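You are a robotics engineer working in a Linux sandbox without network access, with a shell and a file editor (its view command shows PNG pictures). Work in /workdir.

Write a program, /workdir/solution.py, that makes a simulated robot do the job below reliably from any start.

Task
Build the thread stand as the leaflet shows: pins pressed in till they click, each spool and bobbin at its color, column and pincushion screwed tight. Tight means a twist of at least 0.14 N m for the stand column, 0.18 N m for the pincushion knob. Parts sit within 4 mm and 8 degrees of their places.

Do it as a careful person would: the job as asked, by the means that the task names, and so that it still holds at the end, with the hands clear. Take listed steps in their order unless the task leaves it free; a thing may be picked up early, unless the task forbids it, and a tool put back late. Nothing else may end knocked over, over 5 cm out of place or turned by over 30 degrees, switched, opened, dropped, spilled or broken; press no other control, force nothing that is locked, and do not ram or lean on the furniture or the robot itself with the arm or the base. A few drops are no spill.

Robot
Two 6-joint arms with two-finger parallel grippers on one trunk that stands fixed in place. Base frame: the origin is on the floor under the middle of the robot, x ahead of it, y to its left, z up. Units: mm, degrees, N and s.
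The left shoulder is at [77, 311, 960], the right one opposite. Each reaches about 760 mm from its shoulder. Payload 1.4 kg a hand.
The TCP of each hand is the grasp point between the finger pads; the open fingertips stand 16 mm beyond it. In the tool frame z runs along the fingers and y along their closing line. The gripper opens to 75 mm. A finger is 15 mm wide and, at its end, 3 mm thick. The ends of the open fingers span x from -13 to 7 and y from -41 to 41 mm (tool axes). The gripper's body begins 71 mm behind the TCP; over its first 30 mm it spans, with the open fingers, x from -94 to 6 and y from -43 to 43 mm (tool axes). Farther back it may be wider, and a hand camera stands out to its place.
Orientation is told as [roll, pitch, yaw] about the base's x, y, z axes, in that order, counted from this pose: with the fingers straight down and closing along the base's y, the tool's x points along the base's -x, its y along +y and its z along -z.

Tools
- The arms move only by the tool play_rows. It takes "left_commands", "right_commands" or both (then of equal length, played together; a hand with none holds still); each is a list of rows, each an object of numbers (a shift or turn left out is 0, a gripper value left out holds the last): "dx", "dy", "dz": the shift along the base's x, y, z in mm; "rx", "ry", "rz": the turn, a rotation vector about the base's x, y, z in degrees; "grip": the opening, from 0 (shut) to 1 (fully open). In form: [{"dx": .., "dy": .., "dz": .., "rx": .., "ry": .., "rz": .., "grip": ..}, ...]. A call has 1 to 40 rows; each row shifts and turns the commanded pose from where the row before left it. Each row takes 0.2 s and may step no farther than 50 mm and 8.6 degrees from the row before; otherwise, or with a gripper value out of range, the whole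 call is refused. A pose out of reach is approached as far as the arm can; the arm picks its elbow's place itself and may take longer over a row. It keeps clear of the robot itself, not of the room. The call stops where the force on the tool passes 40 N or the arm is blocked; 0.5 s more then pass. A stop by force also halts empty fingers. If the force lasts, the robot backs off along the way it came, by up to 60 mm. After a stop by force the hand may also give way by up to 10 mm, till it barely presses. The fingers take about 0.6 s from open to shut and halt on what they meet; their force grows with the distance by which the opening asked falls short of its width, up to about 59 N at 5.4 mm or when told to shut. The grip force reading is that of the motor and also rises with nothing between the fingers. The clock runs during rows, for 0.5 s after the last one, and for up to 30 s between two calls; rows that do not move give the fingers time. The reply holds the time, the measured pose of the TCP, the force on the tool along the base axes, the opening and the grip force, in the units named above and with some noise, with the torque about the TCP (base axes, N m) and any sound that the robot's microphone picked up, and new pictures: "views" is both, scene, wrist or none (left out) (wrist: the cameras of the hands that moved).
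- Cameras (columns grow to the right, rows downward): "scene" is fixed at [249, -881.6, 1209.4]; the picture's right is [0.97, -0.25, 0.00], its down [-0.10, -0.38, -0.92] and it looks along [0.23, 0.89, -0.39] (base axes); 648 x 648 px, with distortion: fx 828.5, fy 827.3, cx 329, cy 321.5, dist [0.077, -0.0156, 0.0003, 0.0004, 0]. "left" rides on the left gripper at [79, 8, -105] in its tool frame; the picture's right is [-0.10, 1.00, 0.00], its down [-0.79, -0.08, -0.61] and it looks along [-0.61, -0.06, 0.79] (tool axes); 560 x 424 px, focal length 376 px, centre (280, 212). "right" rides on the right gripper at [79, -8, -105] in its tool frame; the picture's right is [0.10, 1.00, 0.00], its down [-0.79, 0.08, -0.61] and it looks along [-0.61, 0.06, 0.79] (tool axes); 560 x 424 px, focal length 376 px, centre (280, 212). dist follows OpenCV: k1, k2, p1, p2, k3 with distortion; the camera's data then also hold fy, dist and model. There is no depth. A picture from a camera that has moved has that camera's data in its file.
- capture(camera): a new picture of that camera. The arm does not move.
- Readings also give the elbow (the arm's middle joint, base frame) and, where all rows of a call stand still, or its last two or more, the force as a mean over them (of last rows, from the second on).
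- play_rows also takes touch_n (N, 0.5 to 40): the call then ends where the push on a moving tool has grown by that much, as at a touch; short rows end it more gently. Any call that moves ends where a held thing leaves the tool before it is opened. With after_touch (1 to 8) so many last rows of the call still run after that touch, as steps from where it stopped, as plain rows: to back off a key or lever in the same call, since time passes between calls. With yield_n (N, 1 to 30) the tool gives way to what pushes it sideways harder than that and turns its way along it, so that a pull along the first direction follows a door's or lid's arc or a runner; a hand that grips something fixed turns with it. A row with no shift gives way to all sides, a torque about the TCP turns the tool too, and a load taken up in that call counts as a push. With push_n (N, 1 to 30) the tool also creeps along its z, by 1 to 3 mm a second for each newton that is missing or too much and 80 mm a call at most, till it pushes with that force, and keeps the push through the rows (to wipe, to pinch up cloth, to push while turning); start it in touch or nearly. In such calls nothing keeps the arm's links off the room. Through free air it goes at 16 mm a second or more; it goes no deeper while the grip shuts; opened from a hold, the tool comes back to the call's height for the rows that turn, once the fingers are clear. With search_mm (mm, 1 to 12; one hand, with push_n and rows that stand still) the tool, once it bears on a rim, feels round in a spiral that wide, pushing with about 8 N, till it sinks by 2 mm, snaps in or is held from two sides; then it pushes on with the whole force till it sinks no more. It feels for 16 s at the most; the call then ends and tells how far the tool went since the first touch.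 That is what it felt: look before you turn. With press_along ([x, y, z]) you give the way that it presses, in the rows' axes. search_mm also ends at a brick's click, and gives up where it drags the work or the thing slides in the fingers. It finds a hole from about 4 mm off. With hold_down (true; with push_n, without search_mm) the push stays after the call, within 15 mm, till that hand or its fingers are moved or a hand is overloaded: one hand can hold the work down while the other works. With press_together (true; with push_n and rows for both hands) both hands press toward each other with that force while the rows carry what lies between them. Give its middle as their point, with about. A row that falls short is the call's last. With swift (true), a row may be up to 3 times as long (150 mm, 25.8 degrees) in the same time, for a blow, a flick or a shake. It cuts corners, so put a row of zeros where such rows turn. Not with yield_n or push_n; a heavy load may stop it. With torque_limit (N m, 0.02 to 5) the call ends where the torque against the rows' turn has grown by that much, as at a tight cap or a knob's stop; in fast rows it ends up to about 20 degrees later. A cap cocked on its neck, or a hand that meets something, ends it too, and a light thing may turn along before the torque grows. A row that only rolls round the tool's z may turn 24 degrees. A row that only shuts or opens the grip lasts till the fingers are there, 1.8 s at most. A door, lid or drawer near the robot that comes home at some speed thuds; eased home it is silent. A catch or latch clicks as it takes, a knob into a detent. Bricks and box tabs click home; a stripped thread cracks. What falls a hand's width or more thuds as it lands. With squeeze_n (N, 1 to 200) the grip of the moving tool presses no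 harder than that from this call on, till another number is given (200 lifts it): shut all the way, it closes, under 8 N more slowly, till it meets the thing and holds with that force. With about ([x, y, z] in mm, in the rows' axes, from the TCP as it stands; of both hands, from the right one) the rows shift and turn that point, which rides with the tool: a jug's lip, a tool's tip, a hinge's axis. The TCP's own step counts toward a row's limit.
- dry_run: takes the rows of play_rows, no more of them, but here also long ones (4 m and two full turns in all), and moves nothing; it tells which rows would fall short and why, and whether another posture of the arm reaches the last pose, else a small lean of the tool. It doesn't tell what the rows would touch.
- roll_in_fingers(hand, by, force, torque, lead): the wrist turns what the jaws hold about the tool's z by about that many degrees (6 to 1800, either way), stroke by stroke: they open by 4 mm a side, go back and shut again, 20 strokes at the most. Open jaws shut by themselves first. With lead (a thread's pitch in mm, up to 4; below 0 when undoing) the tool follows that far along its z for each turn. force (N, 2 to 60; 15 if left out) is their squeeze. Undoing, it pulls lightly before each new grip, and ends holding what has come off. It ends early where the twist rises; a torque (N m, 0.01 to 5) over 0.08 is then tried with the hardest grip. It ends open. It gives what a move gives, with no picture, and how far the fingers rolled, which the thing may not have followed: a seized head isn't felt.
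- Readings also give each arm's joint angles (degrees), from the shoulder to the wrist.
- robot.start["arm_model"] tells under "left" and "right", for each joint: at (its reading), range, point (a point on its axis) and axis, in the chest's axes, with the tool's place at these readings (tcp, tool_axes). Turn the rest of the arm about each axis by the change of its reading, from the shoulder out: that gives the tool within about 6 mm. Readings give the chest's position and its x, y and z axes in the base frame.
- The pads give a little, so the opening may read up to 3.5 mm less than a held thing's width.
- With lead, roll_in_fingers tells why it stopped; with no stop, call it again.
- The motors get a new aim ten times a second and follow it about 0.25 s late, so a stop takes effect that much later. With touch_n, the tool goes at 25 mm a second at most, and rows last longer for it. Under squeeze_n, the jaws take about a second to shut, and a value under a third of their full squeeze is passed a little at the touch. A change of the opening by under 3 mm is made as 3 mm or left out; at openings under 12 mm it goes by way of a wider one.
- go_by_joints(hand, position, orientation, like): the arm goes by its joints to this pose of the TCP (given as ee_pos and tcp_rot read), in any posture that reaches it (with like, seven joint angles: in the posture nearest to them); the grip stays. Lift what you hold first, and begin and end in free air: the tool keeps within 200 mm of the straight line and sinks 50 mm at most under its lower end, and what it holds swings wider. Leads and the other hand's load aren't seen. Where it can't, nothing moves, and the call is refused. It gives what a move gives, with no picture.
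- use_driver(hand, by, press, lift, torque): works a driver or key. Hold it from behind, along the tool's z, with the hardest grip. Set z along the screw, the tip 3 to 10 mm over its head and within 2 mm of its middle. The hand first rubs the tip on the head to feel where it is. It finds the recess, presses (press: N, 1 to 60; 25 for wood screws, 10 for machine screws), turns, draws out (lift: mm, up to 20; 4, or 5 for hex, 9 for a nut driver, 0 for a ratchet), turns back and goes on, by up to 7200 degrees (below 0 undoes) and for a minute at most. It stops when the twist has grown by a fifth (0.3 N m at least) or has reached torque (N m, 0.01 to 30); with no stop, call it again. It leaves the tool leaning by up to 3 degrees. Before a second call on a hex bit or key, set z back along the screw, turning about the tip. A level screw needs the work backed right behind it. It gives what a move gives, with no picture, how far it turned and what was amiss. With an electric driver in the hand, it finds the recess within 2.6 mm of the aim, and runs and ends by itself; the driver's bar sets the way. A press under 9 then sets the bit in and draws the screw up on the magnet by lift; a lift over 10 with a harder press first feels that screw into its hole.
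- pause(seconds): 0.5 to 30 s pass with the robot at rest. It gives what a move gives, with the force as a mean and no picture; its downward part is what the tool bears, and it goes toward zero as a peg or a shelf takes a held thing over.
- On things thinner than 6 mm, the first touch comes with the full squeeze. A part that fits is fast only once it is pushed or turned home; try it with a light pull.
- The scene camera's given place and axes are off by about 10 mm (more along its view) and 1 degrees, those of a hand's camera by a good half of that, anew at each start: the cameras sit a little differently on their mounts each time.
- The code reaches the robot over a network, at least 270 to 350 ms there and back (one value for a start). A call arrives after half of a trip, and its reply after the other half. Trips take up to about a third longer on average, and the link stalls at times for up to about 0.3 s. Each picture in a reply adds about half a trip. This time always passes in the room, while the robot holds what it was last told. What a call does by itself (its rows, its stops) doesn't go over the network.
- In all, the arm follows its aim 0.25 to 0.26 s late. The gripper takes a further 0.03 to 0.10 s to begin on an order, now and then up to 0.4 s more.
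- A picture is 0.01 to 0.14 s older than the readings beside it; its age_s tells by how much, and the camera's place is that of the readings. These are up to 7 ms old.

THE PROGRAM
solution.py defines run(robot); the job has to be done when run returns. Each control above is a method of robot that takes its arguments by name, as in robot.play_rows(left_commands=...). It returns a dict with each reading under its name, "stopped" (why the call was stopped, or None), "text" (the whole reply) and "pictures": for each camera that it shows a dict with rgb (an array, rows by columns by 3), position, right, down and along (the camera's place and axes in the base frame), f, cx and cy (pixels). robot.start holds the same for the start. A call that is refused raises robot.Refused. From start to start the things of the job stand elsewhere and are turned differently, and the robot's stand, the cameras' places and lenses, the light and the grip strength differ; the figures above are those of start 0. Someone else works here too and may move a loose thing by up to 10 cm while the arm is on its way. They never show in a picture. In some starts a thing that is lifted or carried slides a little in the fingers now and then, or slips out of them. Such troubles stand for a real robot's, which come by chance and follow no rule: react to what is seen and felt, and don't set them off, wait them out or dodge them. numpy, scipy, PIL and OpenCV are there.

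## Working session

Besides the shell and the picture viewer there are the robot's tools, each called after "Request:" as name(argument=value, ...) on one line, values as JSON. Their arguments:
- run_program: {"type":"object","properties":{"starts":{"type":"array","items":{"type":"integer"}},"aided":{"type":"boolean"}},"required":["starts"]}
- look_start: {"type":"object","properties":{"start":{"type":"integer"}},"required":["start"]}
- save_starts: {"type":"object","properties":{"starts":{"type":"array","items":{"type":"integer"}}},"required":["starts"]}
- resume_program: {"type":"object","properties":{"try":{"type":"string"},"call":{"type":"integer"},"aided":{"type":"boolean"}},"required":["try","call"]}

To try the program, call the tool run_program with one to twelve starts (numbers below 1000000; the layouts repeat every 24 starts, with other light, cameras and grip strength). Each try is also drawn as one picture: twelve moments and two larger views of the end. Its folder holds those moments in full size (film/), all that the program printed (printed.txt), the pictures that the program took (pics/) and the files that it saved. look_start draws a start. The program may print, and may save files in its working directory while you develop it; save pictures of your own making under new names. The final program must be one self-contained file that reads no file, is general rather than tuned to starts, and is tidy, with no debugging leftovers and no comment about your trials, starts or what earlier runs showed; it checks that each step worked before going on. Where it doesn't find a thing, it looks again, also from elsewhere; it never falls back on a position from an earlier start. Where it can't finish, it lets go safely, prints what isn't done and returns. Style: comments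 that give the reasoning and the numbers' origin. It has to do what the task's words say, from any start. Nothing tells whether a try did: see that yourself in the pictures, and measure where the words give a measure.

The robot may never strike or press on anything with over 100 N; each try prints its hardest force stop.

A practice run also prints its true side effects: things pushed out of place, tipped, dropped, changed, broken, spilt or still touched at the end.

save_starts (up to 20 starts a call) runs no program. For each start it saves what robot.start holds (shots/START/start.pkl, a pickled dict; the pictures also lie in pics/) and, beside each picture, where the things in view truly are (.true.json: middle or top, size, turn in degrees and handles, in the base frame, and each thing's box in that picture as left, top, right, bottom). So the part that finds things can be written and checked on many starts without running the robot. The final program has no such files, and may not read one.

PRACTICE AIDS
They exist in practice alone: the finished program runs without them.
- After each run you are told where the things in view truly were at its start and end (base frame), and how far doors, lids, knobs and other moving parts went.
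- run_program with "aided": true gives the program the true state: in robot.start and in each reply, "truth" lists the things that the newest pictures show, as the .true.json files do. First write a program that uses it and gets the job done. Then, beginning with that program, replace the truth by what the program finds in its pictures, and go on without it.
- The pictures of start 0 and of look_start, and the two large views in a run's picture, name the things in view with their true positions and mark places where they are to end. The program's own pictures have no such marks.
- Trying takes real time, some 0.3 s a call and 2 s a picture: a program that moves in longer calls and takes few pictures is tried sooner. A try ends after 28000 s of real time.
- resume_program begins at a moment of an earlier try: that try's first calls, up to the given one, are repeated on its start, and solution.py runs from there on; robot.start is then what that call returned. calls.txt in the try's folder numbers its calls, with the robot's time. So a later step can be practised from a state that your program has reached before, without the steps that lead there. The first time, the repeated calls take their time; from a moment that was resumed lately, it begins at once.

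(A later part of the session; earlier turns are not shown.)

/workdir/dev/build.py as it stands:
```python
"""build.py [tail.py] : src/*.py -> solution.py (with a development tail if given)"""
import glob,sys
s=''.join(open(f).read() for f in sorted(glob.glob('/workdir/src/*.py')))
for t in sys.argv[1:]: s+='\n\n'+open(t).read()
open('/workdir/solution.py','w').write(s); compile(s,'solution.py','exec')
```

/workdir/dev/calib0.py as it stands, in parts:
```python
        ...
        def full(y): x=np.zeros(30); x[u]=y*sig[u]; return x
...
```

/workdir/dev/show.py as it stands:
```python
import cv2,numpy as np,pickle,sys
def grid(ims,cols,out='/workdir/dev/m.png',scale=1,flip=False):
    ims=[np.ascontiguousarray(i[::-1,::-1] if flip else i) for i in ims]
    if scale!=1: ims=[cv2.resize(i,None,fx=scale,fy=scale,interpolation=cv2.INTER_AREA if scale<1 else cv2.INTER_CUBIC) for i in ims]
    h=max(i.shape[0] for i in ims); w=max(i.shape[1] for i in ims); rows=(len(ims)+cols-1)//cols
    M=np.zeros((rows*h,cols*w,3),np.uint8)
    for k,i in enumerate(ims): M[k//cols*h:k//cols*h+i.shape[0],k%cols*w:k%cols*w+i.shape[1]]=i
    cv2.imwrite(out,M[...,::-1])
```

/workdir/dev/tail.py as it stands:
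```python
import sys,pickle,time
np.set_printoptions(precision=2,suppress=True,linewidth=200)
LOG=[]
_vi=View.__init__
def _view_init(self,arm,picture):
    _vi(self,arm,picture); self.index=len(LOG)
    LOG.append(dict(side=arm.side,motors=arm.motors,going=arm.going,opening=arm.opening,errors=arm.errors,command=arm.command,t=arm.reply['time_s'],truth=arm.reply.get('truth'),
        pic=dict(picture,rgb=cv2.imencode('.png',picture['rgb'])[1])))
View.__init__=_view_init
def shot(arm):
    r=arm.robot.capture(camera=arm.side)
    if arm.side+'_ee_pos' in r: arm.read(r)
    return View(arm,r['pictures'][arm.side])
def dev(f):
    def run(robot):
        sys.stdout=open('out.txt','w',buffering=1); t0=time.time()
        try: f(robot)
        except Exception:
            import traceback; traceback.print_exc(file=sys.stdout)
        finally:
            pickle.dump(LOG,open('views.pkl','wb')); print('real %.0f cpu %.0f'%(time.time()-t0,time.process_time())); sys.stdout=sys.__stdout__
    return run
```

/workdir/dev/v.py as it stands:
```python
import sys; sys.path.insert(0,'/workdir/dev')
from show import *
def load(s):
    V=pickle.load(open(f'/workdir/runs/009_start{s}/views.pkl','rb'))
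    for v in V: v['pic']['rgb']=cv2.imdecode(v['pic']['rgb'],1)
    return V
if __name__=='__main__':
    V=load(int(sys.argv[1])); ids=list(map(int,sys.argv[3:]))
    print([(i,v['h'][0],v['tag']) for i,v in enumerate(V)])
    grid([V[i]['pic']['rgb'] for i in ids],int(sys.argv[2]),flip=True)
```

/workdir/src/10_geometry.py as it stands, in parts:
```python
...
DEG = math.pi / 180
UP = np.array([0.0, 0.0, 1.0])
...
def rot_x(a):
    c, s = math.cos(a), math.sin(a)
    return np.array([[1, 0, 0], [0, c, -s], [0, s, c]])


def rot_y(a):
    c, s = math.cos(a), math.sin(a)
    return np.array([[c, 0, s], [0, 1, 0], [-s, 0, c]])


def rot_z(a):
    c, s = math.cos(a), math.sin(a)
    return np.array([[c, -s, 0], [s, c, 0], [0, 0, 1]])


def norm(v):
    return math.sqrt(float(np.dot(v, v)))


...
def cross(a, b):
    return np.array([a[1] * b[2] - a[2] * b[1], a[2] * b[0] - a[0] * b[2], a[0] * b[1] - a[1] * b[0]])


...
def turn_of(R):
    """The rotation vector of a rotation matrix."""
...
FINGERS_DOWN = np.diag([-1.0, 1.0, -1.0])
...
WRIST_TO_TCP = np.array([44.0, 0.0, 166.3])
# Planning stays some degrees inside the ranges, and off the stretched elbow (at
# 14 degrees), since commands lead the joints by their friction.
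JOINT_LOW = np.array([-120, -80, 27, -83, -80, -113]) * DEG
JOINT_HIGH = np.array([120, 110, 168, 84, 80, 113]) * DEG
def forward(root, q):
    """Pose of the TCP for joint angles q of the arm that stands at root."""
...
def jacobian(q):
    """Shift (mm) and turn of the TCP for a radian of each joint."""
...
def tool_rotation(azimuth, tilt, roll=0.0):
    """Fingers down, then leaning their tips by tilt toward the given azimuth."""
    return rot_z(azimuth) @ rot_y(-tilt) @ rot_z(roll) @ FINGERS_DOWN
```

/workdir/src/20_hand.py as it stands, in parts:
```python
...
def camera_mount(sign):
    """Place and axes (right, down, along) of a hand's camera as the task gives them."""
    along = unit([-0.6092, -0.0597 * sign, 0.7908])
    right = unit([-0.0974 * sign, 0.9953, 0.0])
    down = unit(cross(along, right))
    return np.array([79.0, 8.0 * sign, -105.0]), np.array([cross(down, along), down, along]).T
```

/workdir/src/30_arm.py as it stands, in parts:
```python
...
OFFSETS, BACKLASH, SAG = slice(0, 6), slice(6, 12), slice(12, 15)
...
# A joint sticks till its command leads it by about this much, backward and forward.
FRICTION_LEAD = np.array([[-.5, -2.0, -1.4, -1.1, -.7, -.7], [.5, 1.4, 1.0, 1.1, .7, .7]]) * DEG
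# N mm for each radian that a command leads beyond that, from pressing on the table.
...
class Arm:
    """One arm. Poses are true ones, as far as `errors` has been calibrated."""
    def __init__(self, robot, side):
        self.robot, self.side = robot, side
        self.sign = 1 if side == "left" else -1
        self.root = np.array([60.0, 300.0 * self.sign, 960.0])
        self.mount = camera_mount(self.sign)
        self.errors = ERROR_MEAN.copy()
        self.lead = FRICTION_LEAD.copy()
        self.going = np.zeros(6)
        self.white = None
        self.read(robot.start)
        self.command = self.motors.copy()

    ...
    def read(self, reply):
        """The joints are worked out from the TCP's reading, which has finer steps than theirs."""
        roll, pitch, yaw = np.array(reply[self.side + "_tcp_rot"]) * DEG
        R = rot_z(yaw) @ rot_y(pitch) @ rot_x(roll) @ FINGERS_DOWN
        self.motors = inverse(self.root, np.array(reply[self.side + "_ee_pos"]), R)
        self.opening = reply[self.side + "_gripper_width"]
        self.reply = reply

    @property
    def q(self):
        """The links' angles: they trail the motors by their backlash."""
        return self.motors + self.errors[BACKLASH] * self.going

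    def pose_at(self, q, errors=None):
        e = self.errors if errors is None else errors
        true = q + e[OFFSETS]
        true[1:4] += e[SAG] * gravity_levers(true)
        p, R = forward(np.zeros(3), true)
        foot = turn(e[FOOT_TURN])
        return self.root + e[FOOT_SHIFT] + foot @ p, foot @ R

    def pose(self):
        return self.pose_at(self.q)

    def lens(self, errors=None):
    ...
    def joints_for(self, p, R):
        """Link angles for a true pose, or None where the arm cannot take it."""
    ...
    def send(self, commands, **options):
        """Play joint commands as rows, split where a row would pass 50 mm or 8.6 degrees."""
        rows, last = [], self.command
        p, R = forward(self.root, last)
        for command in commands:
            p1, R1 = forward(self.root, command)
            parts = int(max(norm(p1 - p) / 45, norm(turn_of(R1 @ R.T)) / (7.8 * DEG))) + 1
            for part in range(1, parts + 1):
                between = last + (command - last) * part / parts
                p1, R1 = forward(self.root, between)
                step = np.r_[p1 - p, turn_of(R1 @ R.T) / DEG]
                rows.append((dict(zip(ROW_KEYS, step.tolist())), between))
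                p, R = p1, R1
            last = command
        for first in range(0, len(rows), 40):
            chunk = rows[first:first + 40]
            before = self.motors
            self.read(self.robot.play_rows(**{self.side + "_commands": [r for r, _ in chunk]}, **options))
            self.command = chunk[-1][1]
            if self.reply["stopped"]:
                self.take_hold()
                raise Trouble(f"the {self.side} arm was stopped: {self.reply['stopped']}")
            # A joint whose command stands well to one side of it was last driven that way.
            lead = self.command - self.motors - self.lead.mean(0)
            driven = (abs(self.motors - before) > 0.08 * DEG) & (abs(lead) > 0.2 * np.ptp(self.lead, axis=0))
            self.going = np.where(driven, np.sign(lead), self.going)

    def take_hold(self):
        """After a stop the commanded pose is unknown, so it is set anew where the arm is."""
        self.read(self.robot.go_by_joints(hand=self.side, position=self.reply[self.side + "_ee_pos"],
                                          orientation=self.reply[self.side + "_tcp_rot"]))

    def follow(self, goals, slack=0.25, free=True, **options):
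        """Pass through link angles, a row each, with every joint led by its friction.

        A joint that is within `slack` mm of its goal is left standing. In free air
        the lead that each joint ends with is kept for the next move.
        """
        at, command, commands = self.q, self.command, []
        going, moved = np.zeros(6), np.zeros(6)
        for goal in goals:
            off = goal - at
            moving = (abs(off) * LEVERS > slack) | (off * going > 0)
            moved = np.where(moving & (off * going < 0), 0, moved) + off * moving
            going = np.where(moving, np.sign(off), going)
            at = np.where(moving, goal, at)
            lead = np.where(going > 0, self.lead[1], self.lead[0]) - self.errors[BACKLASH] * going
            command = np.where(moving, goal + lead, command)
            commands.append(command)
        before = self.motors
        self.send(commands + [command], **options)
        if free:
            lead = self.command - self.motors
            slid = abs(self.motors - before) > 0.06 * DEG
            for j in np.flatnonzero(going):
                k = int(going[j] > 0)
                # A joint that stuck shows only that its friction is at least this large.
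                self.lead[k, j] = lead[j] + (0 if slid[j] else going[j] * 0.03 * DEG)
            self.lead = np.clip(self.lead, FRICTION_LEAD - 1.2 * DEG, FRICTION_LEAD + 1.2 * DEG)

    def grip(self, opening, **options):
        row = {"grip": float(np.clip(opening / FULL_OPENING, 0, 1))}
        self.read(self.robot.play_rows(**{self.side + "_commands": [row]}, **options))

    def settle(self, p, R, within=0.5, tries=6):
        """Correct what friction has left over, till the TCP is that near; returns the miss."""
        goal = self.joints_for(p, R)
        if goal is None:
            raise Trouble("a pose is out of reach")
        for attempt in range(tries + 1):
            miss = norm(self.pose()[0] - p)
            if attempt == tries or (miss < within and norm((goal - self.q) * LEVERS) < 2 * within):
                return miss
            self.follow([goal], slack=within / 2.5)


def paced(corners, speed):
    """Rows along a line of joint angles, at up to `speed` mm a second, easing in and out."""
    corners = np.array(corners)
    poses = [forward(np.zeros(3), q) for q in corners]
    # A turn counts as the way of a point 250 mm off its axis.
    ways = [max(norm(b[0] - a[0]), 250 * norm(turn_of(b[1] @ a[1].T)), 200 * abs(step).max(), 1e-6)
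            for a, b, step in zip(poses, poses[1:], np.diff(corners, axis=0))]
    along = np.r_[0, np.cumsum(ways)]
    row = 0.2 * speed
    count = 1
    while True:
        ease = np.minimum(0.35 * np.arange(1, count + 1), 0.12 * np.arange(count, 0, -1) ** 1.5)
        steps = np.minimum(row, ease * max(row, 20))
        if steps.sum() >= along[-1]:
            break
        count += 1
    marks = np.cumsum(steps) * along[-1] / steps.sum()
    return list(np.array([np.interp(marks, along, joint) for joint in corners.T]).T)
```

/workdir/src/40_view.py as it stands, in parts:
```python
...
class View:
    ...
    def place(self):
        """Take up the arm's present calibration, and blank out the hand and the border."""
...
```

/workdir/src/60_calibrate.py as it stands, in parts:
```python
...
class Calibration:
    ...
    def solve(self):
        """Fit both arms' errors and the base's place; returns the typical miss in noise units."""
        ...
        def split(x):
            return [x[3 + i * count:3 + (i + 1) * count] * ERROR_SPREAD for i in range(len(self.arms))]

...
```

View /workdir/dev/m.png

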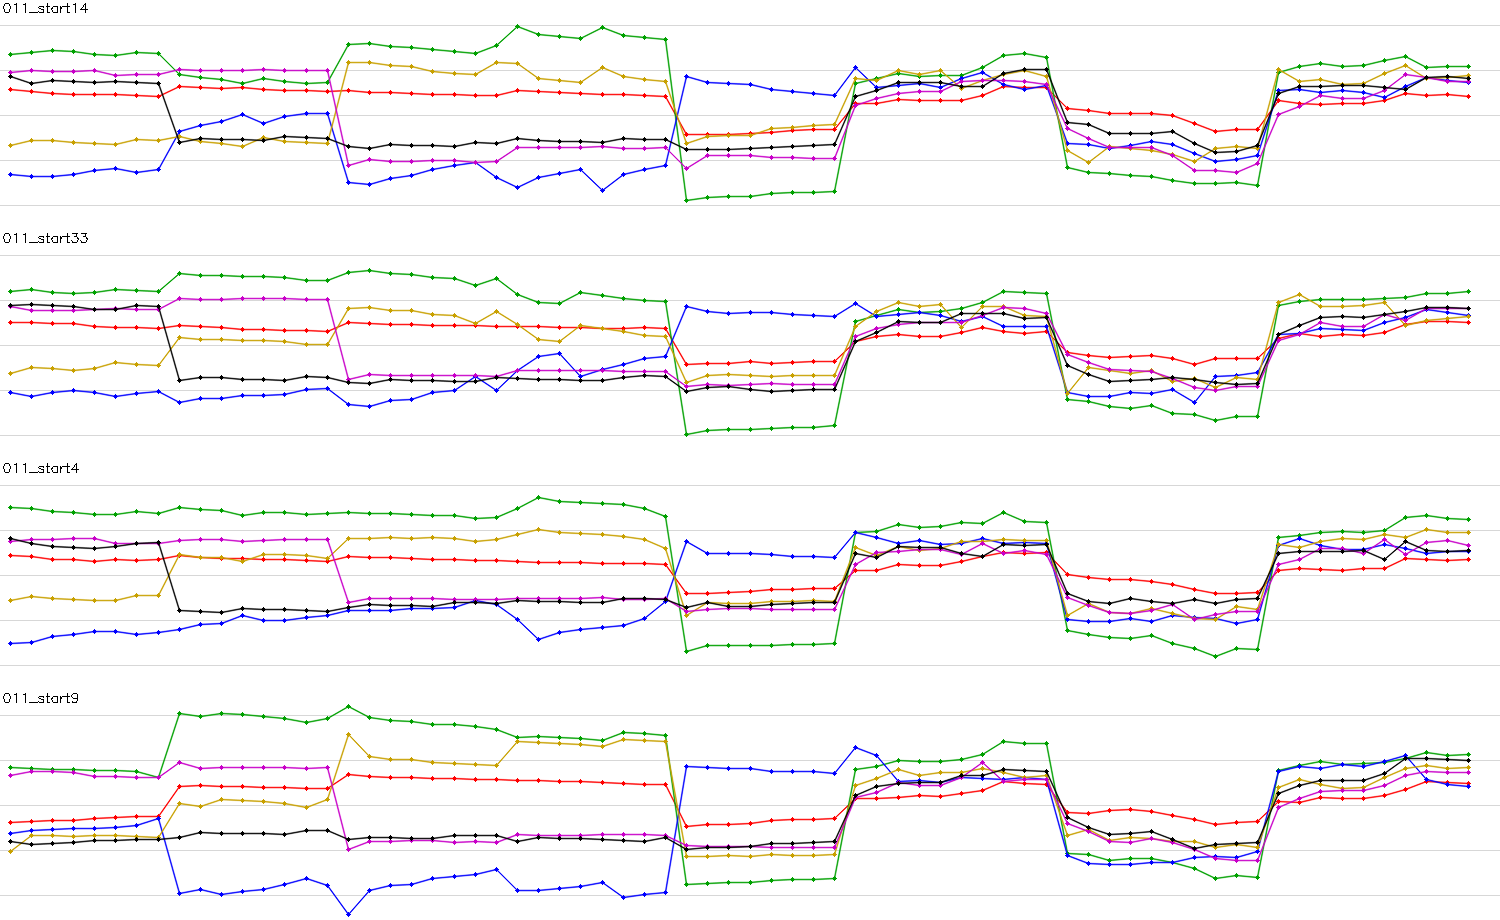

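```bash
cd /workdir && cat > dev/x1.py <<'E'
@dev
def run(robot):
    A=Arm(robot,'right'); L=[]; rng=np.random.default_rng(0)
    q=np.array([25,42,72,52,5,10])*DEG; A.send(paced([A.command,q],170)+[q])
    mid=FRICTION_LEAD.mean(0); hw=np.ptp(FRICTION_LEAD,axis=0)/2; s=np.ones(6)
    for k in range(240):
        s=np.where(rng.random(6)<.4,np.where(A.motors>q,-1,1),s)
        u=mid+s*(hw*rng.uniform(.5,1.2,6)+rng.uniform(0,.25,6)*DEG)
        if k>=160: u=np.where(np.arange(6)==rng.integers(1,5),u,mid)
        q0=A.motors.copy(); c0=A.command.copy(); t0=A.reply['time_s']
        if k<80: A.send([q0+u]*2)
        else:
            c=q0+u; A.send([c0+(c-c0)*f for f in (.6,.9,1)]+[c])
        L.append((q0,c0,A.command.copy(),A.motors.copy(),A.reply['time_s']-t0))
    pickle.dump(L,open('L.pkl','wb'))
E
python3 dev/build.py dev/tail.py dev/x1.py
cat > dev/p1.py <<'E'
import pickle,glob,numpy as np,cv2,sys
R=sorted(glob.glob('/workdir/runs/*/L.pkl')); n=R[-1].split('/')[-2][:3]; R=[r for r in R if '/'+n in r]
W,H=310,300; im=np.full((H*len(R),W*6,3),255,np.uint8); cols=[(0,0,255),(0,160,0),(255,0,0)]
for k,r in enumerate(R):
    L=pickle.load(open(r,'rb')); y0=k*H+H//2
    for j in range(6):
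        x0=j*W+W//2; sx=[150,60,80,90,120,120][j]
        for d in np.arange(-1,1.1,.25): cv2.line(im,(j*W,int(y0-d*140)),(j*W+W-8,int(y0-d*140)),(225,225,225))
        for d in np.arange(-2.5,2.6,.5):
            if abs(d*sx)<W/2: cv2.line(im,(int(x0+d*sx),k*H),(int(x0+d*sx),k*H+H-8),(225,225,225) if d else (150,150,150))
        for i,(q0,c0,c,q1,dt) in enumerate(L): cv2.circle(im,(int(x0+sx*np.degrees(c-q0)[j]),int(y0-140*np.degrees(q1-q0)[j])),2,cols[i//80],-1)
cv2.imwrite('/workdir/dev/m.png',im)
E
```

```text
(no output)
```

Request:
run_program(starts=[9,14], aided=true)

```text
start 9: the program ran to its end; ended at 366 s after 241 calls; force stops 0; side effects: none; picture: runs/012_start9/film.png
truly, at the start (base frame, mm): thread stand base middle [588.0, -52.0, 767.0], turned -93.0 degrees; embroidery spool middle [588.0, 256.0, 780.0], turned -79.0 degrees; bobbin middle [395.0, 226.0, 760.0], turned -92.0 degrees; embroidery spool middle [452.0, 164.0, 780.0], turned -106.0 degrees; bobbin middle [482.0, 274.0, 764.0], turned 31.0 degrees; embroidery spool middle [525.0, 147.0, 780.0], turned -172.0 degrees; bobbin middle [406.0, 332.0, 760.0], turned 78.0 degrees; embroidery spool middle [573.0, 370.0, 772.0], turned -142.0 degrees; bobbin middle [417.0, 267.0, 764.0], turned -67.0 degrees; embroidery spool middle [548.0, 188.0, 780.0], turned 79.0 degrees; bobbin middle [445.0, 94.0, 756.0], turned -93.0 degrees; notions dish middle [365.0, -427.0, 764.0], turned -97.0 degrees; thimble middle [347.0, -191.0, 758.0], turned 86.0 degrees; spool pin middle [533.0, -232.0, 799.0], turned 90.0 degrees; spool pin middle [533.0, -269.0, 799.0], turned 90.0 degrees; spool pin middle [533.0, -306.0, 799.0], turned 90.0 degrees
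truly, at the end (base frame, mm): thread stand base middle [588.0, -52.0, 767.0], turned -93.0 degrees; embroidery spool middle [588.0, 256.0, 780.0], turned -79.0 degrees; bobbin middle [395.0, 226.0, 760.0], turned -92.0 degrees; embroidery spool middle [452.0, 164.0, 780.0], turned -106.0 degrees; bobbin middle [482.0, 274.0, 764.0], turned 31.0 degrees; embroidery spool middle [525.0, 147.0, 780.0], turned -172.0 degrees; bobbin middle [406.0, 332.0, 760.0], turned 78.0 degrees; embroidery spool middle [573.0, 370.0, 772.0], turned -142.0 degrees; bobbin middle [417.0, 267.0, 764.0], turned -67.0 degrees; embroidery spool middle [548.0, 188.0, 780.0], turned 79.0 degrees; bobbin middle [445.0, 94.0, 756.0], turned -93.0 degrees; notions dish middle [365.0, -427.0, 764.0], turned -97.0 degrees; thimble middle [347.0, -191.0, 758.0], turned 86.0 degrees; spool pin middle [533.0, -232.0, 799.0], turned 90.0 degrees; spool pin middle [533.0, -269.0, 799.0], turned 90.0 degrees; spool pin middle [533.0, -306.0, 799.0], turned 90.0 degrees

start 14: the program ran to its end; ended at 374 s after 241 calls; force stops 0; side effects: none; picture: runs/012_start14/film.png
truly, at the start (base frame, mm): thread stand base middle [528.0, 148.0, 767.0], turned 173.0 degrees; embroidery spool middle [562.0, 449.0, 780.0], turned 91.0 degrees; bobbin middle [408.0, 368.0, 761.0], turned 15.0 degrees; embroidery spool middle [465.0, 321.0, 780.0], turned -45.0 degrees; bobbin middle [481.0, 460.0, 764.0], turned -26.0 degrees; embroidery spool middle [565.0, 329.0, 780.0], turned 91.0 degrees; bobbin middle [421.0, 534.0, 764.0], turned -74.0 degrees; embroidery spool middle [566.0, 537.0, 780.0], turned 45.0 degrees; bobbin middle [426.0, 467.0, 764.0], turned -160.0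 degrees; embroidery spool middle [503.0, 383.0, 780.0], turned 3.0 degrees; bobbin middle [410.0, 298.0, 761.0], turned 1.0 degrees; notions dish middle [410.0, -51.0, 765.0], turned 92.0 degrees; thimble middle [557.0, -186.0, 761.0], turned 83.0 degrees; spool pin middle [512.0, -46.0, 799.0], turned 92.0 degrees; spool pin middle [513.0, -83.0, 799.0], turned 92.0 degrees; spool pin middle [515.0, -120.0, 799.0], turned 92.0 degrees
truly, at the end (base frame, mm): thread stand base middle [528.0, 148.0, 767.0], turned 173.0 degrees; embroidery spool middle [562.0, 449.0, 780.0], turned 91.0 degrees; bobbin middle [408.0, 368.0, 761.0], turned 15.0 degrees; embroidery spool middle [465.0, 321.0, 780.0], turned -45.0 degrees; bobbin middle [481.0, 460.0, 764.0], turned -26.0 degrees; embroidery spool middle [565.0, 329.0, 780.0], turned 91.0 degrees; bobbin middle [421.0, 534.0, 764.0], turned -74.0 degrees; embroidery spool middle [566.0, 537.0, 780.0], turned 45.0 degrees; bobbin middle [426.0, 467.0, 764.0], turned -160.0 degrees; embroidery spool middle [503.0, 383.0, 780.0], turned 3.0 degrees; bobbin middle [410.0, 298.0, 761.0], turned 1.0 degrees; notions dish middle [410.0, -51.0, 765.0], turned 92.0 degrees; thimble middle [557.0, -186.0, 761.0], turned 83.0 degrees; spool pin middle [512.0, -46.0, 799.0], turned 92.0 degrees; spool pin middle [513.0, -83.0, 799.0], turned 92.0 degrees; spool pin middle [515.0, -120.0, 799.0], turned 92.0 degrees
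```

```bash
cd /workdir && python3 dev/p1.py
```

```text
(no output)
```

View /workdir/dev/m.png

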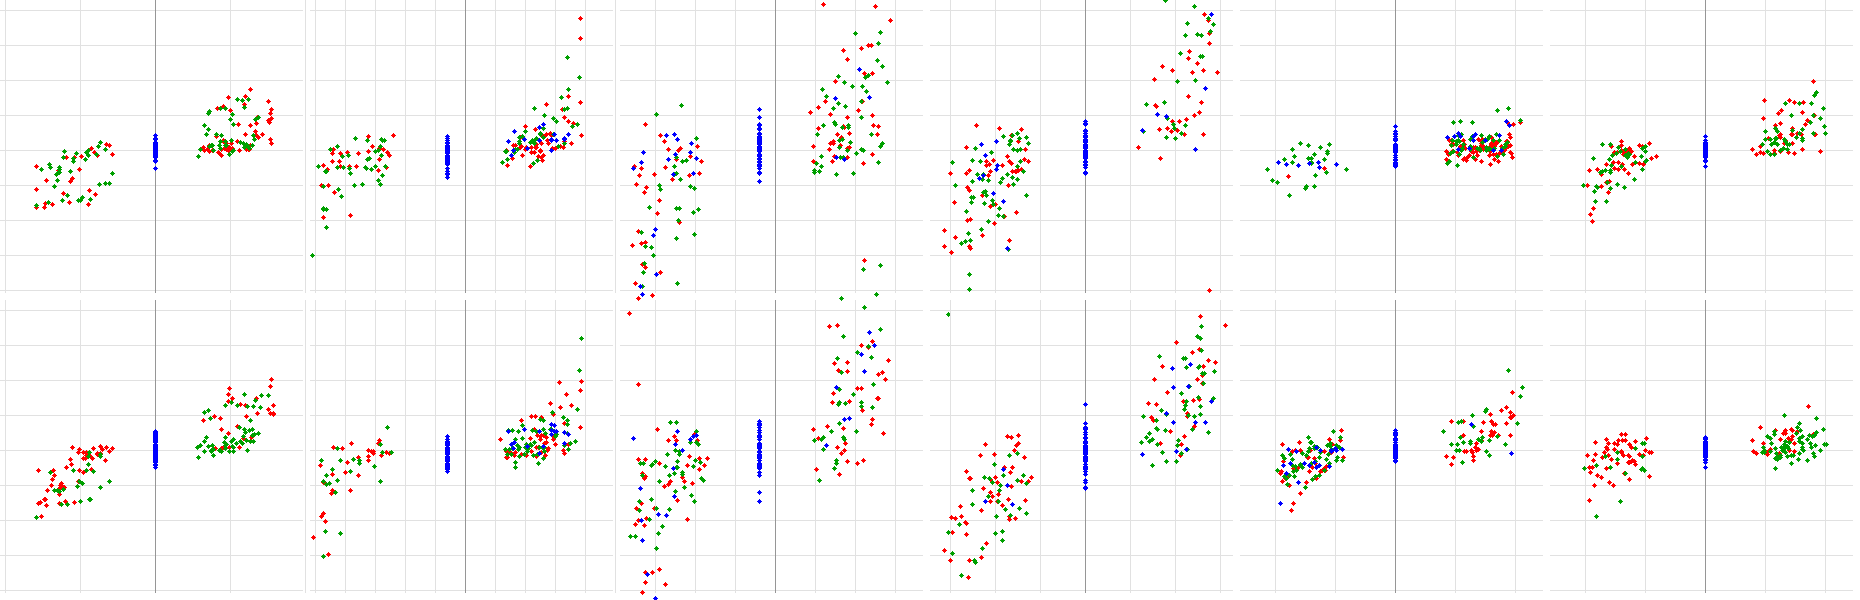

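```bash
cd /workdir && cat > dev/t2.py <<'E'
exec(open('/workdir/dev/off.py').read())
for s in (9,14):
    L=pickle.load(open(f'runs/011_start{s}/L.pkl','rb'))
    for seg in (0,1,4):
        S=L[seg*8+1:seg*8+8]; Q=np.array([l[2] for l in S]); J=np.array([l[4] for l in S])[:,[0,1,3,4,5,6]]
        P=np.array([np.r_[forward(np.zeros(3),q)[0],turn_of(forward(np.zeros(3),q)[1]@forward(np.zeros(3),Q[0])[1].T)/DEG] for q in Q])
        n=lambda A:np.diff(A,2,axis=0).std(0)/6**.5
        print(s,seg,'inv',n(Q/DEG),'read',n(J),'pose',n(P))
import v as _v
V=_v.load(9); print(V[5]['pic']['along'].tolist(),V[5]['pic']['position'].tolist(),V[5]['r']['left_tcp_rot'],V[5]['r']['left_joint angles'],V[5]['r']['left_elbow'])
# mount as implied by reading + picture pose: noise of tcp_rot
for h in('left','right'):
    M=[]
    for v in V:
        if v['h']!=h: continue
        a=np.array(v['r'][h+'_tcp_rot'])*DEG; R=rot_z(a[2])@rot_y(a[1])@rot_x(a[0])@FINGERS_DOWN; C=np.array([v['pic'][k] for k in('right','down','along')]).T
        M.append(np.r_[R.T@(v['pic']['position']-np.array(v['r'][h+'_ee_pos'])),turn_of(R.T@C@camera_mount(1 if h=='left' else -1)[1].T)/DEG])
    print(np.mean(M,0),np.std(M,0))
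E
python3 dev/t2.py
```

```text
9 0 inv [0.01 0.02 0.02 0.01 0.03 0.01] read [0.02 0.03 0.03 0.   0.   0.  ] pose [0.07 0.04 0.02 0.03 0.   0.  ]
9 1 inv [0.   0.03 0.06 0.05 0.01 0.02] read [0.   0.03 0.04 0.   0.03 0.02] pose [0.03 0.03 0.02 0.   0.03 0.03]
9 4 inv [0.01 0.01 0.02 0.01 0.   0.01] read [0.03 0.03 0.03 0.   0.   0.  ] pose [0.04 0.1  0.04 0.   0.   0.  ]
14 0 inv [0.01 0.03 0.04 0.03 0.03 0.02] read [0.03 0.03 0.04 0.   0.03 0.  ] pose [0.06 0.03 0.03 0.02 0.03 0.02]
14 1 inv [0.01 0.05 0.09 0.07 0.01 0.03] read [0.03 0.   0.03 0.   0.   0.02] pose [0.08 0.06 0.05 0.   0.03 0.03]
14 4 inv [0.   0.02 0.03 0.04 0.01 0.  ] read [0.02 0.02 0.04 0.03 0.   0.03] pose [0.05 0.03 0.06 0.01 0.02 0.  ]
[0.7051, -0.5293, -0.472] [394.7, 42.2, 980.6] [20.9, -22.3, -51.8] [43.4, 51.6, 0.0, 47.5, 55.9, 107.5, -8.1] [224.9, 144.1, 1123.9]
[  80.01    8.06 -105.51   -0.04   -0.05    0.01] [0.28 0.5  0.24 0.04 0.05 0.03]
[  79.46   -8.2  -104.32   -0.     -0.06   -0.01] [0.3  0.22 0.17 0.05 0.03 0.03]
```

```bash
cd /workdir && cat > dev/t2.py <<'E'
exec(open('/workdir/dev/off.py').read())
mid=FRICTION_LEAD.mean(0)
for s in (9,14):
    L=pickle.load(open(f'runs/012_start{s}/L.pkl','rb')); q0,c0,c1,q1=[np.array([l[i] for l in L])/DEG for i in range(4)]
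    u=c1-q0; l0=c0-q0; l1=c1-q1; dq=q1-q0
    for j in range(6):
        m=np.abs(u[:,j]-mid[j]/DEG)<1e-6
        A=np.c_[(l1-l0)[m,j],np.tanh(l1[m,j]/.12)-np.tanh(l0[m,j]/.12),np.ones(m.sum())]
        x=np.linalg.lstsq(A,dq[m,j],rcond=None)[0]; 
        A2=np.c_[A,np.delete(c1-c0,j,1)[m]]; x2=np.linalg.lstsq(A2,dq[m,j],rcond=None)[0]
        print(s,j,'std %.3f'%dq[m,j].std(),x,'res %.3f'%(dq[m,j]-A@x).std(),x2,'res %.3f'%(dq[m,j]-A2@x2).std())
    if s==14:
      for k in range(100,125): print('  ',l0[k,1:4],u[k,1:4],dq[k,1:4])
E
python3 dev/t2.py
```

```text
9 0 std 0.058 [ 0.25 -0.11  0.  ] res 0.041 [ 0.13 -0.09  0.   -0.    0.    0.01 -0.   -0.02] res 0.040
9 1 std 0.057 [-0.12  0.1  -0.02] res 0.051 [-0.08  0.09 -0.01  0.05  0.03  0.01 -0.03 -0.1 ] res 0.042
9 2 std 0.114 [-0.   -0.08 -0.02] res 0.092 [-0.04 -0.05 -0.02  0.1   0.04 -0.02  0.05 -0.11] res 0.074
9 3 std 0.110 [ 0.11 -0.12 -0.01] res 0.060 [ 0.09 -0.1  -0.01 -0.29 -0.01  0.01 -0.04 -0.11] res 0.054
9 4 std 0.057 [ 0.2  -0.08  0.01] res 0.031 [ 0.2  -0.08  0.01  0.04  0.01  0.01  0.    0.03] res 0.029
9 5 std 0.042 [ 0.13 -0.08 -0.  ] res 0.023 [ 0.15 -0.09 -0.    0.07 -0.   -0.    0.    0.01] res 0.023
14 0 std 0.040 [ 0.57 -0.14 -0.  ] res 0.028 [ 0.21 -0.09 -0.    0.    0.   -0.01  0.   -0.04] res 0.027
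14 1 std 0.060 [-0.04  0.05 -0.01] res 0.057 [-0.01  0.03 -0.01 -0.25  0.02 -0.02 -0.02  0.12] res 0.051
14 2 std 0.104 [ 0.02 -0.11 -0.  ] res 0.079 [ 0.03 -0.11 -0.    0.44  0.    0.04  0.01  0.04] res 0.073
14 3 std 0.083 [ 0.1 -0.1 -0. ] res 0.044 [ 0.09 -0.09 -0.   -0.36 -0.   -0.   -0.    0.11] res 0.039
14 4 std 0.063 [ 0.2  -0.09 -0.  ] res 0.035 [ 0.21 -0.09 -0.    0.18  0.    0.    0.01  0.03] res 0.033
14 5 std 0.037 [ 0.16 -0.09 -0.  ] res 0.022 [ 0.23 -0.1  -0.    0.1   0.   -0.   -0.    0.01] res 0.021
   [ 1.25 -1.06 -0.83] [ 1.25  0.56 -1.12] [ 0.12 -0.15 -0.38]
   [ 1.14  0.71 -0.74] [0.63 0.75 1.01] [-0.09  0.18  0.08]
   [0.72 0.57 0.93] [-2.02  0.92  1.22] [-0.13  0.16  0.5 ]
   [-1.89  0.76  0.73] [-1.93  0.8   0.91] [-0.13  0.34  0.09]
   [-1.8   0.46  0.82] [-1.9   0.61 -1.33] [-0.17  0.17 -0.65]
   [-1.73  0.43 -0.68] [ 1.3  -1.24 -0.86] [ 0.18 -0.42 -0.18]
   [ 1.12 -0.82 -0.69] [ 0.83 -1.06 -1.22] [ 0.   -0.26  0.01]
   [ 0.83 -0.8  -1.22] [-2.1  -1.26 -0.62] [-0.28 -0.12  0.05]
   [-1.82 -1.14 -0.67] [ 1.52  0.53 -1.07] [ 0.2   0.11 -0.22]
   [ 1.32  0.42 -0.85] [-1.84  1.34 -1.11] [-0.25  0.59 -0.29]
   [-1.59  0.75 -0.81] [-1.82  0.59 -1.14] [ 0.08 -0.05 -0.21]
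   [-1.91  0.64 -0.92] [1.31 1.28 0.92] [0.16 0.64 0.22]
   [1.15 0.64 0.69] [ 1.91 -1.01  1.14] [ 0.51 -0.27  0.91]
   [ 1.39 -0.74  0.23] [ 1.09 -1.01  1.21] [ 0.05 -0.6   1.03]
   [ 1.03 -0.41  0.19] [ 1.2  -0.98  1.07] [-0.07  0.08  0.11]
   [ 1.28 -1.06  0.96] [ 1.2  -0.96  1.26] [ 0.08 -0.42  0.83]
   [ 1.12 -0.54  0.43] [-1.41 -1.57 -0.75] [-0.24 -0.41 -0.12]
   [-1.16 -1.15 -0.63] [-2.13  0.52 -1.44] [ 0.03 -0.1  -0.25]
   [-2.16  0.62 -1.19] [-2.13  0.92 -0.79] [-0.12  0.17 -0.25]
   [-2.    0.75 -0.54] [-1.42  1.17 -0.72] [ 0.03  0.53 -0.08]
   [-1.44  0.64 -0.64] [-1.37  1.15 -1.13] [ 0.07  0.42 -0.18]
   [-1.44  0.73 -0.96] [-2.36 -1.67 -1.19] [-0.42 -0.59 -0.18]
   [-1.94 -1.09 -1.01] [ 1.31 -1.23 -1.15] [ 0.09 -0.05 -0.57]
   [ 1.22 -1.18 -0.58] [ 0.88 -1.2  -1.27] [ 0.01 -0.5  -0.64]
   [ 0.87 -0.7  -0.63] [ 1.16 -1.11  1.12] [ 0.07 -0.08  0.18]
```

```bash
cd /workdir
python3 - <<'E'
import re
p='/workdir/src/10_geometry.py'; s=open(p).read()
s=s.replace('''# Planning stays some degrees inside the ranges, and off the stretched elbow (at
# 14 degrees), since commands lead the joints by their friction.
JOINT_LOW = np.array([-120, -80, 27,''','''# Planning stays some degrees inside the ranges, since commands lead the joints by their
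# friction, and well off the stretched elbow (at 14 degrees), where the arm wobbles.
JOINT_LOW = np.array([-120, -80, 40,''')
open(p,'w').write(s)
p='/workdir/src/30_arm.py'; s=open(p).read()
s=s.replace("[[-.5, -2.0, -1.4, -1.1, -.7, -.7], [.5, 1.4, 1.0, 1.1, .7, .7]]","[[-.45, -1.9, -1.1, -.8, -.8, -.8], [.45, 1.4, .7, .8, .8, .8]]")
s=s.replace('''        self.going = np.zeros(6)
        self.white''','''        self.white''')
s=s.replace('''    @property
    def q(self):
        """The links' angles: they trail the motors by their backlash."""
''','''    @property
    def going(self):
        """Which way each motor presses on its link, from -1 to 1."""
        return np.tanh((self.command - self.motors) / (0.15 * DEG))

    @property
    def q(self):
        """The links' angles: they trail the motors by their backlash."""
''')
s=s.replace('''            before = self.motors
            self.read(self.robot.play_rows''','''            self.read(self.robot.play_rows''')
a=s.index("            # A joint whose command stands well"); b=s.index("\n    def take_hold")
s=s[:a]+s[b:]
s=s.replace('''self.reply[self.side + "_tcp_rot"]))
''','''self.reply[self.side + "_tcp_rot"]))
        self.command = held
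''').replace('''        self.read(self.robot.go_by_joints''','''        held = self.motors
        self.read(self.robot.go_by_joints''')
a=s.index("        if free:\n"); b=s.index("\n    def grip")
s=s[:a]+'''        if free:
            lead = self.command - self.motors
            for j in np.flatnonzero(abs(moved) > 0.5 * DEG):
                k = int(going[j] > 0)
                self.lead[k, j] += 0.4 * np.clip(lead[j] - self.lead[k, j], -0.6 * DEG, 0.6 * DEG)
'''+s[b:]
s=s.replace('''        before = self.motors
        self.send(commands''','''        self.send(commands''').replace("slack=0.25","slack=0.6")
a=s.index("    def settle"); b=s.index("\n\ndef paced")
s=s[:a]+'''    def settle(self, p, R, within=0.6, point=np.zeros(3), loose=None, tries=10):
        """Nudge the joints till a point of the hand (tool frame) is that near its place.

        Joints break loose with a jump, so each nudge starts gently and grows only while
        its joint stays stuck. Along the direction `loose`, four times the miss will do.
        """
        weights = np.diag([1, 1, 1, 35, 35, 35.0])
        if loose is not None:
            weights[:3, :3] -= 0.75 * np.outer(loose, loose)
        middle, half = self.lead.mean(0), np.ptp(self.lead, axis=0) / 2
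        effort = np.full(6, 0.85)
        for attempt in range(tries + 1):
            q, (here, turned) = self.q, self.pose()
            miss = weights @ np.r_[p + R @ point - here - turned @ point, turn_of(R @ turned.T)]
            if attempt == tries or norm(miss) < within:
                return norm(miss)
            slopes = jacobian(q)
            slopes[:3] += np.cross(slopes[3:].T, turned @ point).T
            slopes = weights @ slopes
            step = np.linalg.solve(slopes.T @ slopes + 50 ** 2 * np.eye(6), slopes.T @ miss)
            needed = abs(step) * np.linalg.norm(slopes, axis=0) > within / 2.2
            way = np.where(needed, np.sign(step), np.sign(self.command - self.motors - middle))
            command = q + middle + way * (half * np.where(needed, effort, 0.5) - self.errors[BACKLASH])
            self.send([command + 0.8 * step * needed] * 2)
            share = (self.q - q) / np.where(needed, step, 1)
            effort = np.clip(effort + needed * np.where(share < 0.35, 0.12, -0.12 * (share > 1.4)), 0.5, 1.5)
'''+s[b:]
open(p,'w').write(s)
E
cat > dev/x1.py <<'E'
@dev
def run(robot):
    A=Arm(robot,'right'); rng=np.random.default_rng(1); n=[0]; s0=A.send
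    def send(*a,**k): n[0]+=1; return s0(*a,**k)
    A.send=send
    def line(p0,p1,R,speed): return paced([A.joints_for(p0+(p1-p0)*f,R) for f in np.linspace(0,1,4)],speed)
    for k in range(9):
        p=np.array([rng.uniform(380,540),rng.uniform(-300,0),rng.uniform(900,930)]); az=math.atan2(p[1]+300,p[0]-60)
        R=tool_rotation(az+rng.uniform(-.6,.6),rng.uniform(25,40)*DEG); g=A.joints_for(p+15*UP,R)
        if g is None: continue
        A.follow(paced([A.q,g],170)); print(k,A.pose()[0]-p-15*UP,end=' ')
        A.follow(line(p+15*UP,p,R,25)); print(A.pose()[0]-p,end=' ')
        n[0]=0; m=A.settle(p,R,loose=UP); print('settle %d %.2f'%(n[0],m),end=' ')
        A.follow(line(p,p-4*UP,R,10)); print('down4',A.pose()[0]-p+4*UP,end=' ')
        p=p+rng.normal(0,1.5,3); n[0]=0; m=A.settle(p,R,loose=UP); print('settle %d %.2f'%(n[0],m))
        if k%3==0:
            for i in range(4):
                A.follow(line(p,p+12*UP,R,30),free=False); A.follow(line(p+12*UP,p,R,25),free=False); print('    rep',A.pose()[0]-p,end='')
            print()
    print(A.lead/DEG)
E
python3 dev/build.py dev/tail.py dev/x1.py
```

```text
(no output)
```

Request:
run_program(starts=[9], aided=true)

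```text
start 9: the program ran to its end; ended at 207 s after 141 calls; force stops 0; side effects: none; picture: runs/013_start9/film.png
truly, at the start (base frame, mm): thread stand base middle [588.0, -52.0, 767.0], turned -93.0 degrees; embroidery spool middle [588.0, 256.0, 780.0], turned -79.0 degrees; bobbin middle [395.0, 226.0, 760.0], turned -92.0 degrees; embroidery spool middle [452.0, 164.0, 780.0], turned -106.0 degrees; bobbin middle [482.0, 274.0, 764.0], turned 31.0 degrees; embroidery spool middle [525.0, 147.0, 780.0], turned -172.0 degrees; bobbin middle [406.0, 332.0, 760.0], turned 78.0 degrees; embroidery spool middle [573.0, 370.0, 772.0], turned -142.0 degrees; bobbin middle [417.0, 267.0, 764.0], turned -67.0 degrees; embroidery spool middle [548.0, 188.0, 780.0], turned 79.0 degrees; bobbin middle [445.0, 94.0, 756.0], turned -93.0 degrees; notions dish middle [365.0, -427.0, 764.0], turned -97.0 degrees; thimble middle [347.0, -191.0, 758.0], turned 86.0 degrees; spool pin middle [533.0, -232.0, 799.0], turned 90.0 degrees; spool pin middle [533.0, -269.0, 799.0], turned 90.0 degrees; spool pin middle [533.0, -306.0, 799.0], turned 90.0 degrees
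truly, at the end (base frame, mm): thread stand base middle [588.0, -52.0, 767.0], turned -93.0 degrees; embroidery spool middle [588.0, 256.0, 780.0], turned -79.0 degrees; bobbin middle [395.0, 226.0, 760.0], turned -92.0 degrees; embroidery spool middle [452.0, 164.0, 780.0], turned -106.0 degrees; bobbin middle [482.0, 274.0, 764.0], turned 31.0 degrees; embroidery spool middle [525.0, 147.0, 780.0], turned -172.0 degrees; bobbin middle [406.0, 332.0, 760.0], turned 78.0 degrees; embroidery spool middle [573.0, 370.0, 772.0], turned -142.0 degrees; bobbin middle [417.0, 267.0, 764.0], turned -67.0 degrees; embroidery spool middle [548.0, 188.0, 780.0], turned 79.0 degrees; bobbin middle [445.0, 94.0, 756.0], turned -93.0 degrees; notions dish middle [365.0, -427.0, 764.0], turned -97.0 degrees; thimble middle [347.0, -191.0, 758.0], turned 86.0 degrees; spool pin middle [533.0, -232.0, 799.0], turned 90.0 degrees; spool pin middle [533.0, -269.0, 799.0], turned 90.0 degrees; spool pin middle [533.0, -306.0, 799.0], turned 90.0 degrees
```

```bash
cd /workdir && cat $(ls -d runs/*/ | tail -1)out.txt
```

```text
0 [-0.56 -1.25 -1.37] [0.07 0.54 1.63] settle 1 0.53 down4 [ 0.08  0.25 -0.8 ] settle 4 0.50
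    rep [-1.75 -0.22  0.76]    rep [-1.18  1.73  1.06]    rep [-0.48  0.03  0.45]    rep [0.09 2.16 1.84]
1 [2.14 0.16 2.13] [-0.33 -0.25 -1.7 ] settle 1 0.25 down4 [ 1.16 -1.07 -2.53] settle 4 0.44
2 [-0.9  -1.17  2.19] [-0.74  0.37 -1.93] settle 1 0.60 down4 [-0.77 -0.27 -1.65] settle 4 0.59
3 [-0.39  1.81  1.89] [0.59 0.78 1.09] settle 10 2.05 down4 [-2.76 -1.23 -7.73] settle 10 2.69
    rep [-1.75 -0.25 -5.95]    rep [-0.9  -2.53 -1.09]    rep [-0.67  0.31  0.6 ]    rep [-4.05  0.5   0.36]
4 [-0.72 -0.81  0.92] [ 0.69 -0.4   1.85] settle 1 0.54 down4 [-0.31 -0.8   0.65] settle 3 0.36
5 [ 0.09 -0.61  1.66] [-1.25  0.48 -0.95] settle 1 0.45 down4 [-2.73  1.05 -4.17] settle 10 0.89
6 [0.85 0.5  1.23] [2.02 0.89 1.62] settle 10 1.55 down4 [-2.27 -0.43 -5.49] settle 8 0.49
    rep [-1.34  0.51 -0.05]    rep [-0.77  0.94  1.43]    rep [ 0.5  -0.27  2.45]    rep [-0.67  0.64  0.74]
7 [-1.84  1.49  1.61] [-0.15 -0.25 -2.14] settle 7 0.49 down4 [-0.47 -1.85 -2.3 ] settle 10 3.89
8 [0.79 0.35 4.69] [ 0.24 -0.36 -2.8 ] settle 3 0.22 down4 [ 1.04  0.24 -0.92] settle 2 0.48
[[-0.52 -1.56 -1.48 -0.79 -0.98 -0.94]
 [ 0.44  1.46  0.72  1.17  0.96  0.99]]
real 147 cpu 1
```

```bash
cd /workdir && cat >> dev/tail.py <<'E'
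CALLS=[]
_send=Arm.send
def _send_rec(self,commands,**o):
    m0,c0=self.motors,self.command
    try: return _send(self,commands,**o)
    finally: CALLS.append(dict(side=self.side,by=sys._getframe(1).f_code.co_name,m0=m0,c0=c0,cmds=np.array(commands),m1=self.motors,c1=self.command,t=self.reply['time_s'],F=self.reply[self.side+'_contact_force'],T=self.reply[self.side+'_torque'],w=self.opening))
Arm.send=_send_rec
E
sed -i "s/pickle.dump(LOG,open('views.pkl','wb'));/pickle.dump(LOG,open('views.pkl','wb')); pickle.dump(CALLS,open('calls.pkl','wb'));/" dev/tail.py
sed -i 's/for k in range(9):/for k in range(8):/' dev/x1.py; python3 dev/build.py dev/tail.py dev/x1.py
```

```text
(no output)
```

Request:
run_program(starts=[9], aided=true)

```text
start 9: the program ran to its end; ended at 180 s after 120 calls; force stops 0; side effects: none; picture: runs/014_start9/film.png
truly, at the start (base frame, mm): thread stand base middle [588.0, -52.0, 767.0], turned -93.0 degrees; embroidery spool middle [588.0, 256.0, 780.0], turned -79.0 degrees; bobbin middle [395.0, 226.0, 760.0], turned -92.0 degrees; embroidery spool middle [452.0, 164.0, 780.0], turned -106.0 degrees; bobbin middle [482.0, 274.0, 764.0], turned 31.0 degrees; embroidery spool middle [525.0, 147.0, 780.0], turned -172.0 degrees; bobbin middle [406.0, 332.0, 760.0], turned 78.0 degrees; embroidery spool middle [573.0, 370.0, 772.0], turned -142.0 degrees; bobbin middle [417.0, 267.0, 764.0], turned -67.0 degrees; embroidery spool middle [548.0, 188.0, 780.0], turned 79.0 degrees; bobbin middle [445.0, 94.0, 756.0], turned -93.0 degrees; notions dish middle [365.0, -427.0, 764.0], turned -97.0 degrees; thimble middle [347.0, -191.0, 758.0], turned 86.0 degrees; spool pin middle [533.0, -232.0, 799.0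], turned 90.0 degrees; spool pin middle [533.0, -269.0, 799.0], turned 90.0 degrees; spool pin middle [533.0, -306.0, 799.0], turned 90.0 degrees
truly, at the end (base frame, mm): thread stand base middle [588.0, -52.0, 767.0], turned -93.0 degrees; embroidery spool middle [588.0, 256.0, 780.0], turned -79.0 degrees; bobbin middle [395.0, 226.0, 760.0], turned -92.0 degrees; embroidery spool middle [452.0, 164.0, 780.0], turned -106.0 degrees; bobbin middle [482.0, 274.0, 764.0], turned 31.0 degrees; embroidery spool middle [525.0, 147.0, 780.0], turned -172.0 degrees; bobbin middle [406.0, 332.0, 760.0], turned 78.0 degrees; embroidery spool middle [573.0, 370.0, 772.0], turned -142.0 degrees; bobbin middle [417.0, 267.0, 764.0], turned -67.0 degrees; embroidery spool middle [548.0, 188.0, 780.0], turned 79.0 degrees; bobbin middle [445.0, 94.0, 756.0], turned -93.0 degrees; notions dish middle [365.0, -427.0, 764.0], turned -97.0 degrees; thimble middle [347.0, -191.0, 758.0], turned 86.0 degrees; spool pin middle [533.0, -232.0, 799.0], turned 90.0 degrees; spool pin middle [533.0, -269.0, 799.0], turned 90.0 degrees; spool pin middle [533.0, -306.0, 799.0], turned 90.0 degrees
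```

```bash
cd /workdir && D=$(ls -d runs/*/ | tail -1); grep -v rep ${D}out.txt; python3 - <<E
import pickle,numpy as np
np.set_printoptions(precision=2,suppress=True,linewidth=200,sign=' ',floatmode='fixed')
C=pickle.load(open('${D}calls.pkl','rb')); d=np.degrees
run=0;shown=0
for i,c in enumerate(C):
    run=run+1 if c['by']=='settle' else 0
    if run==8 and shown<2:
        shown+=1; print(d(c['m1']))
        for c in C[i-8:i+4]: print(c['by'][:3],'u',d(c['c1']-c['m0']),'dq',d(c['m1']-c['m0']),'lead',d(c['c1']-c['m1'])[1:4])
E
```

```text
0 [-0.76 -2.05 -1.96] [-0.53 -0.16  0.23] settle 0 0.58 down4 [-0.34  0.13 -0.48] settle 3 0.54
1 [ 0.85 -1.48  4.26] [ 0.4  -0.37 -3.31] settle 2 0.54 down4 [-0.6  -0.24 -1.61] settle 5 0.33
2 [-0.1   0.03  2.98] [-0.74  0.36 -1.93] settle 1 0.57 down4 [-0.98  2.27 -1.04] settle 10 1.05
3 [0.81 1.7  2.97] [0.26 2.41 0.45] settle 5 0.59 down4 [-1.36 -0.3  -2.88] settle 6 0.37
4 [ 0.66  1.19 -1.32] [-0.71 -1.11 -3.16] settle 5 0.57 down4 [-1.99  0.2  -0.54] settle 10 0.71
5 [0.18 2.11 2.35] [-0.07 -0.65  0.06] settle 1 0.38 down4 [-0.08  0.38 -3.49] settle 3 0.56
6 [1.1  0.88 0.06] [-1.91  0.11 -3.78] settle 7 0.60 down4 [-0.33  1.15 -1.69] settle 2 0.56
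7 [-0.12  1.44  1.89] [-0.66  0.37 -1.53] settle 7 0.55 down4 [ 1.33 -0.47 -0.21] settle 5 0.59
[[-0.52 -1.92 -1.33 -0.77 -1.01 -0.87]
 [ 0.48  1.58  0.8   0.97  0.78  0.99]]
real 140 cpu 1
```

```bash
cd /workdir && D=$(ls -d runs/*/ | tail -1); python3 - <<E
import pickle,numpy as np
np.set_printoptions(precision=2,suppress=True,linewidth=200,sign=' ',floatmode='fixed')
C=pickle.load(open('${D}calls.pkl','rb')); d=np.degrees
run=0;shown=0
for i,c in enumerate(C):
    run=run+1 if c['by']=='settle' else 0
    if run==8 and shown<2:
        shown+=1; print(d(c['m1']))
        for c in C[i-8:i+3]: print(c['by'][:3],'u',d(c['c1']-c['m0']),'dq',d(c['m1']-c['m0']),'lead',d(c['c1']-c['m1'])[1:4],c['F'])
E
```

```text
(no output)
```

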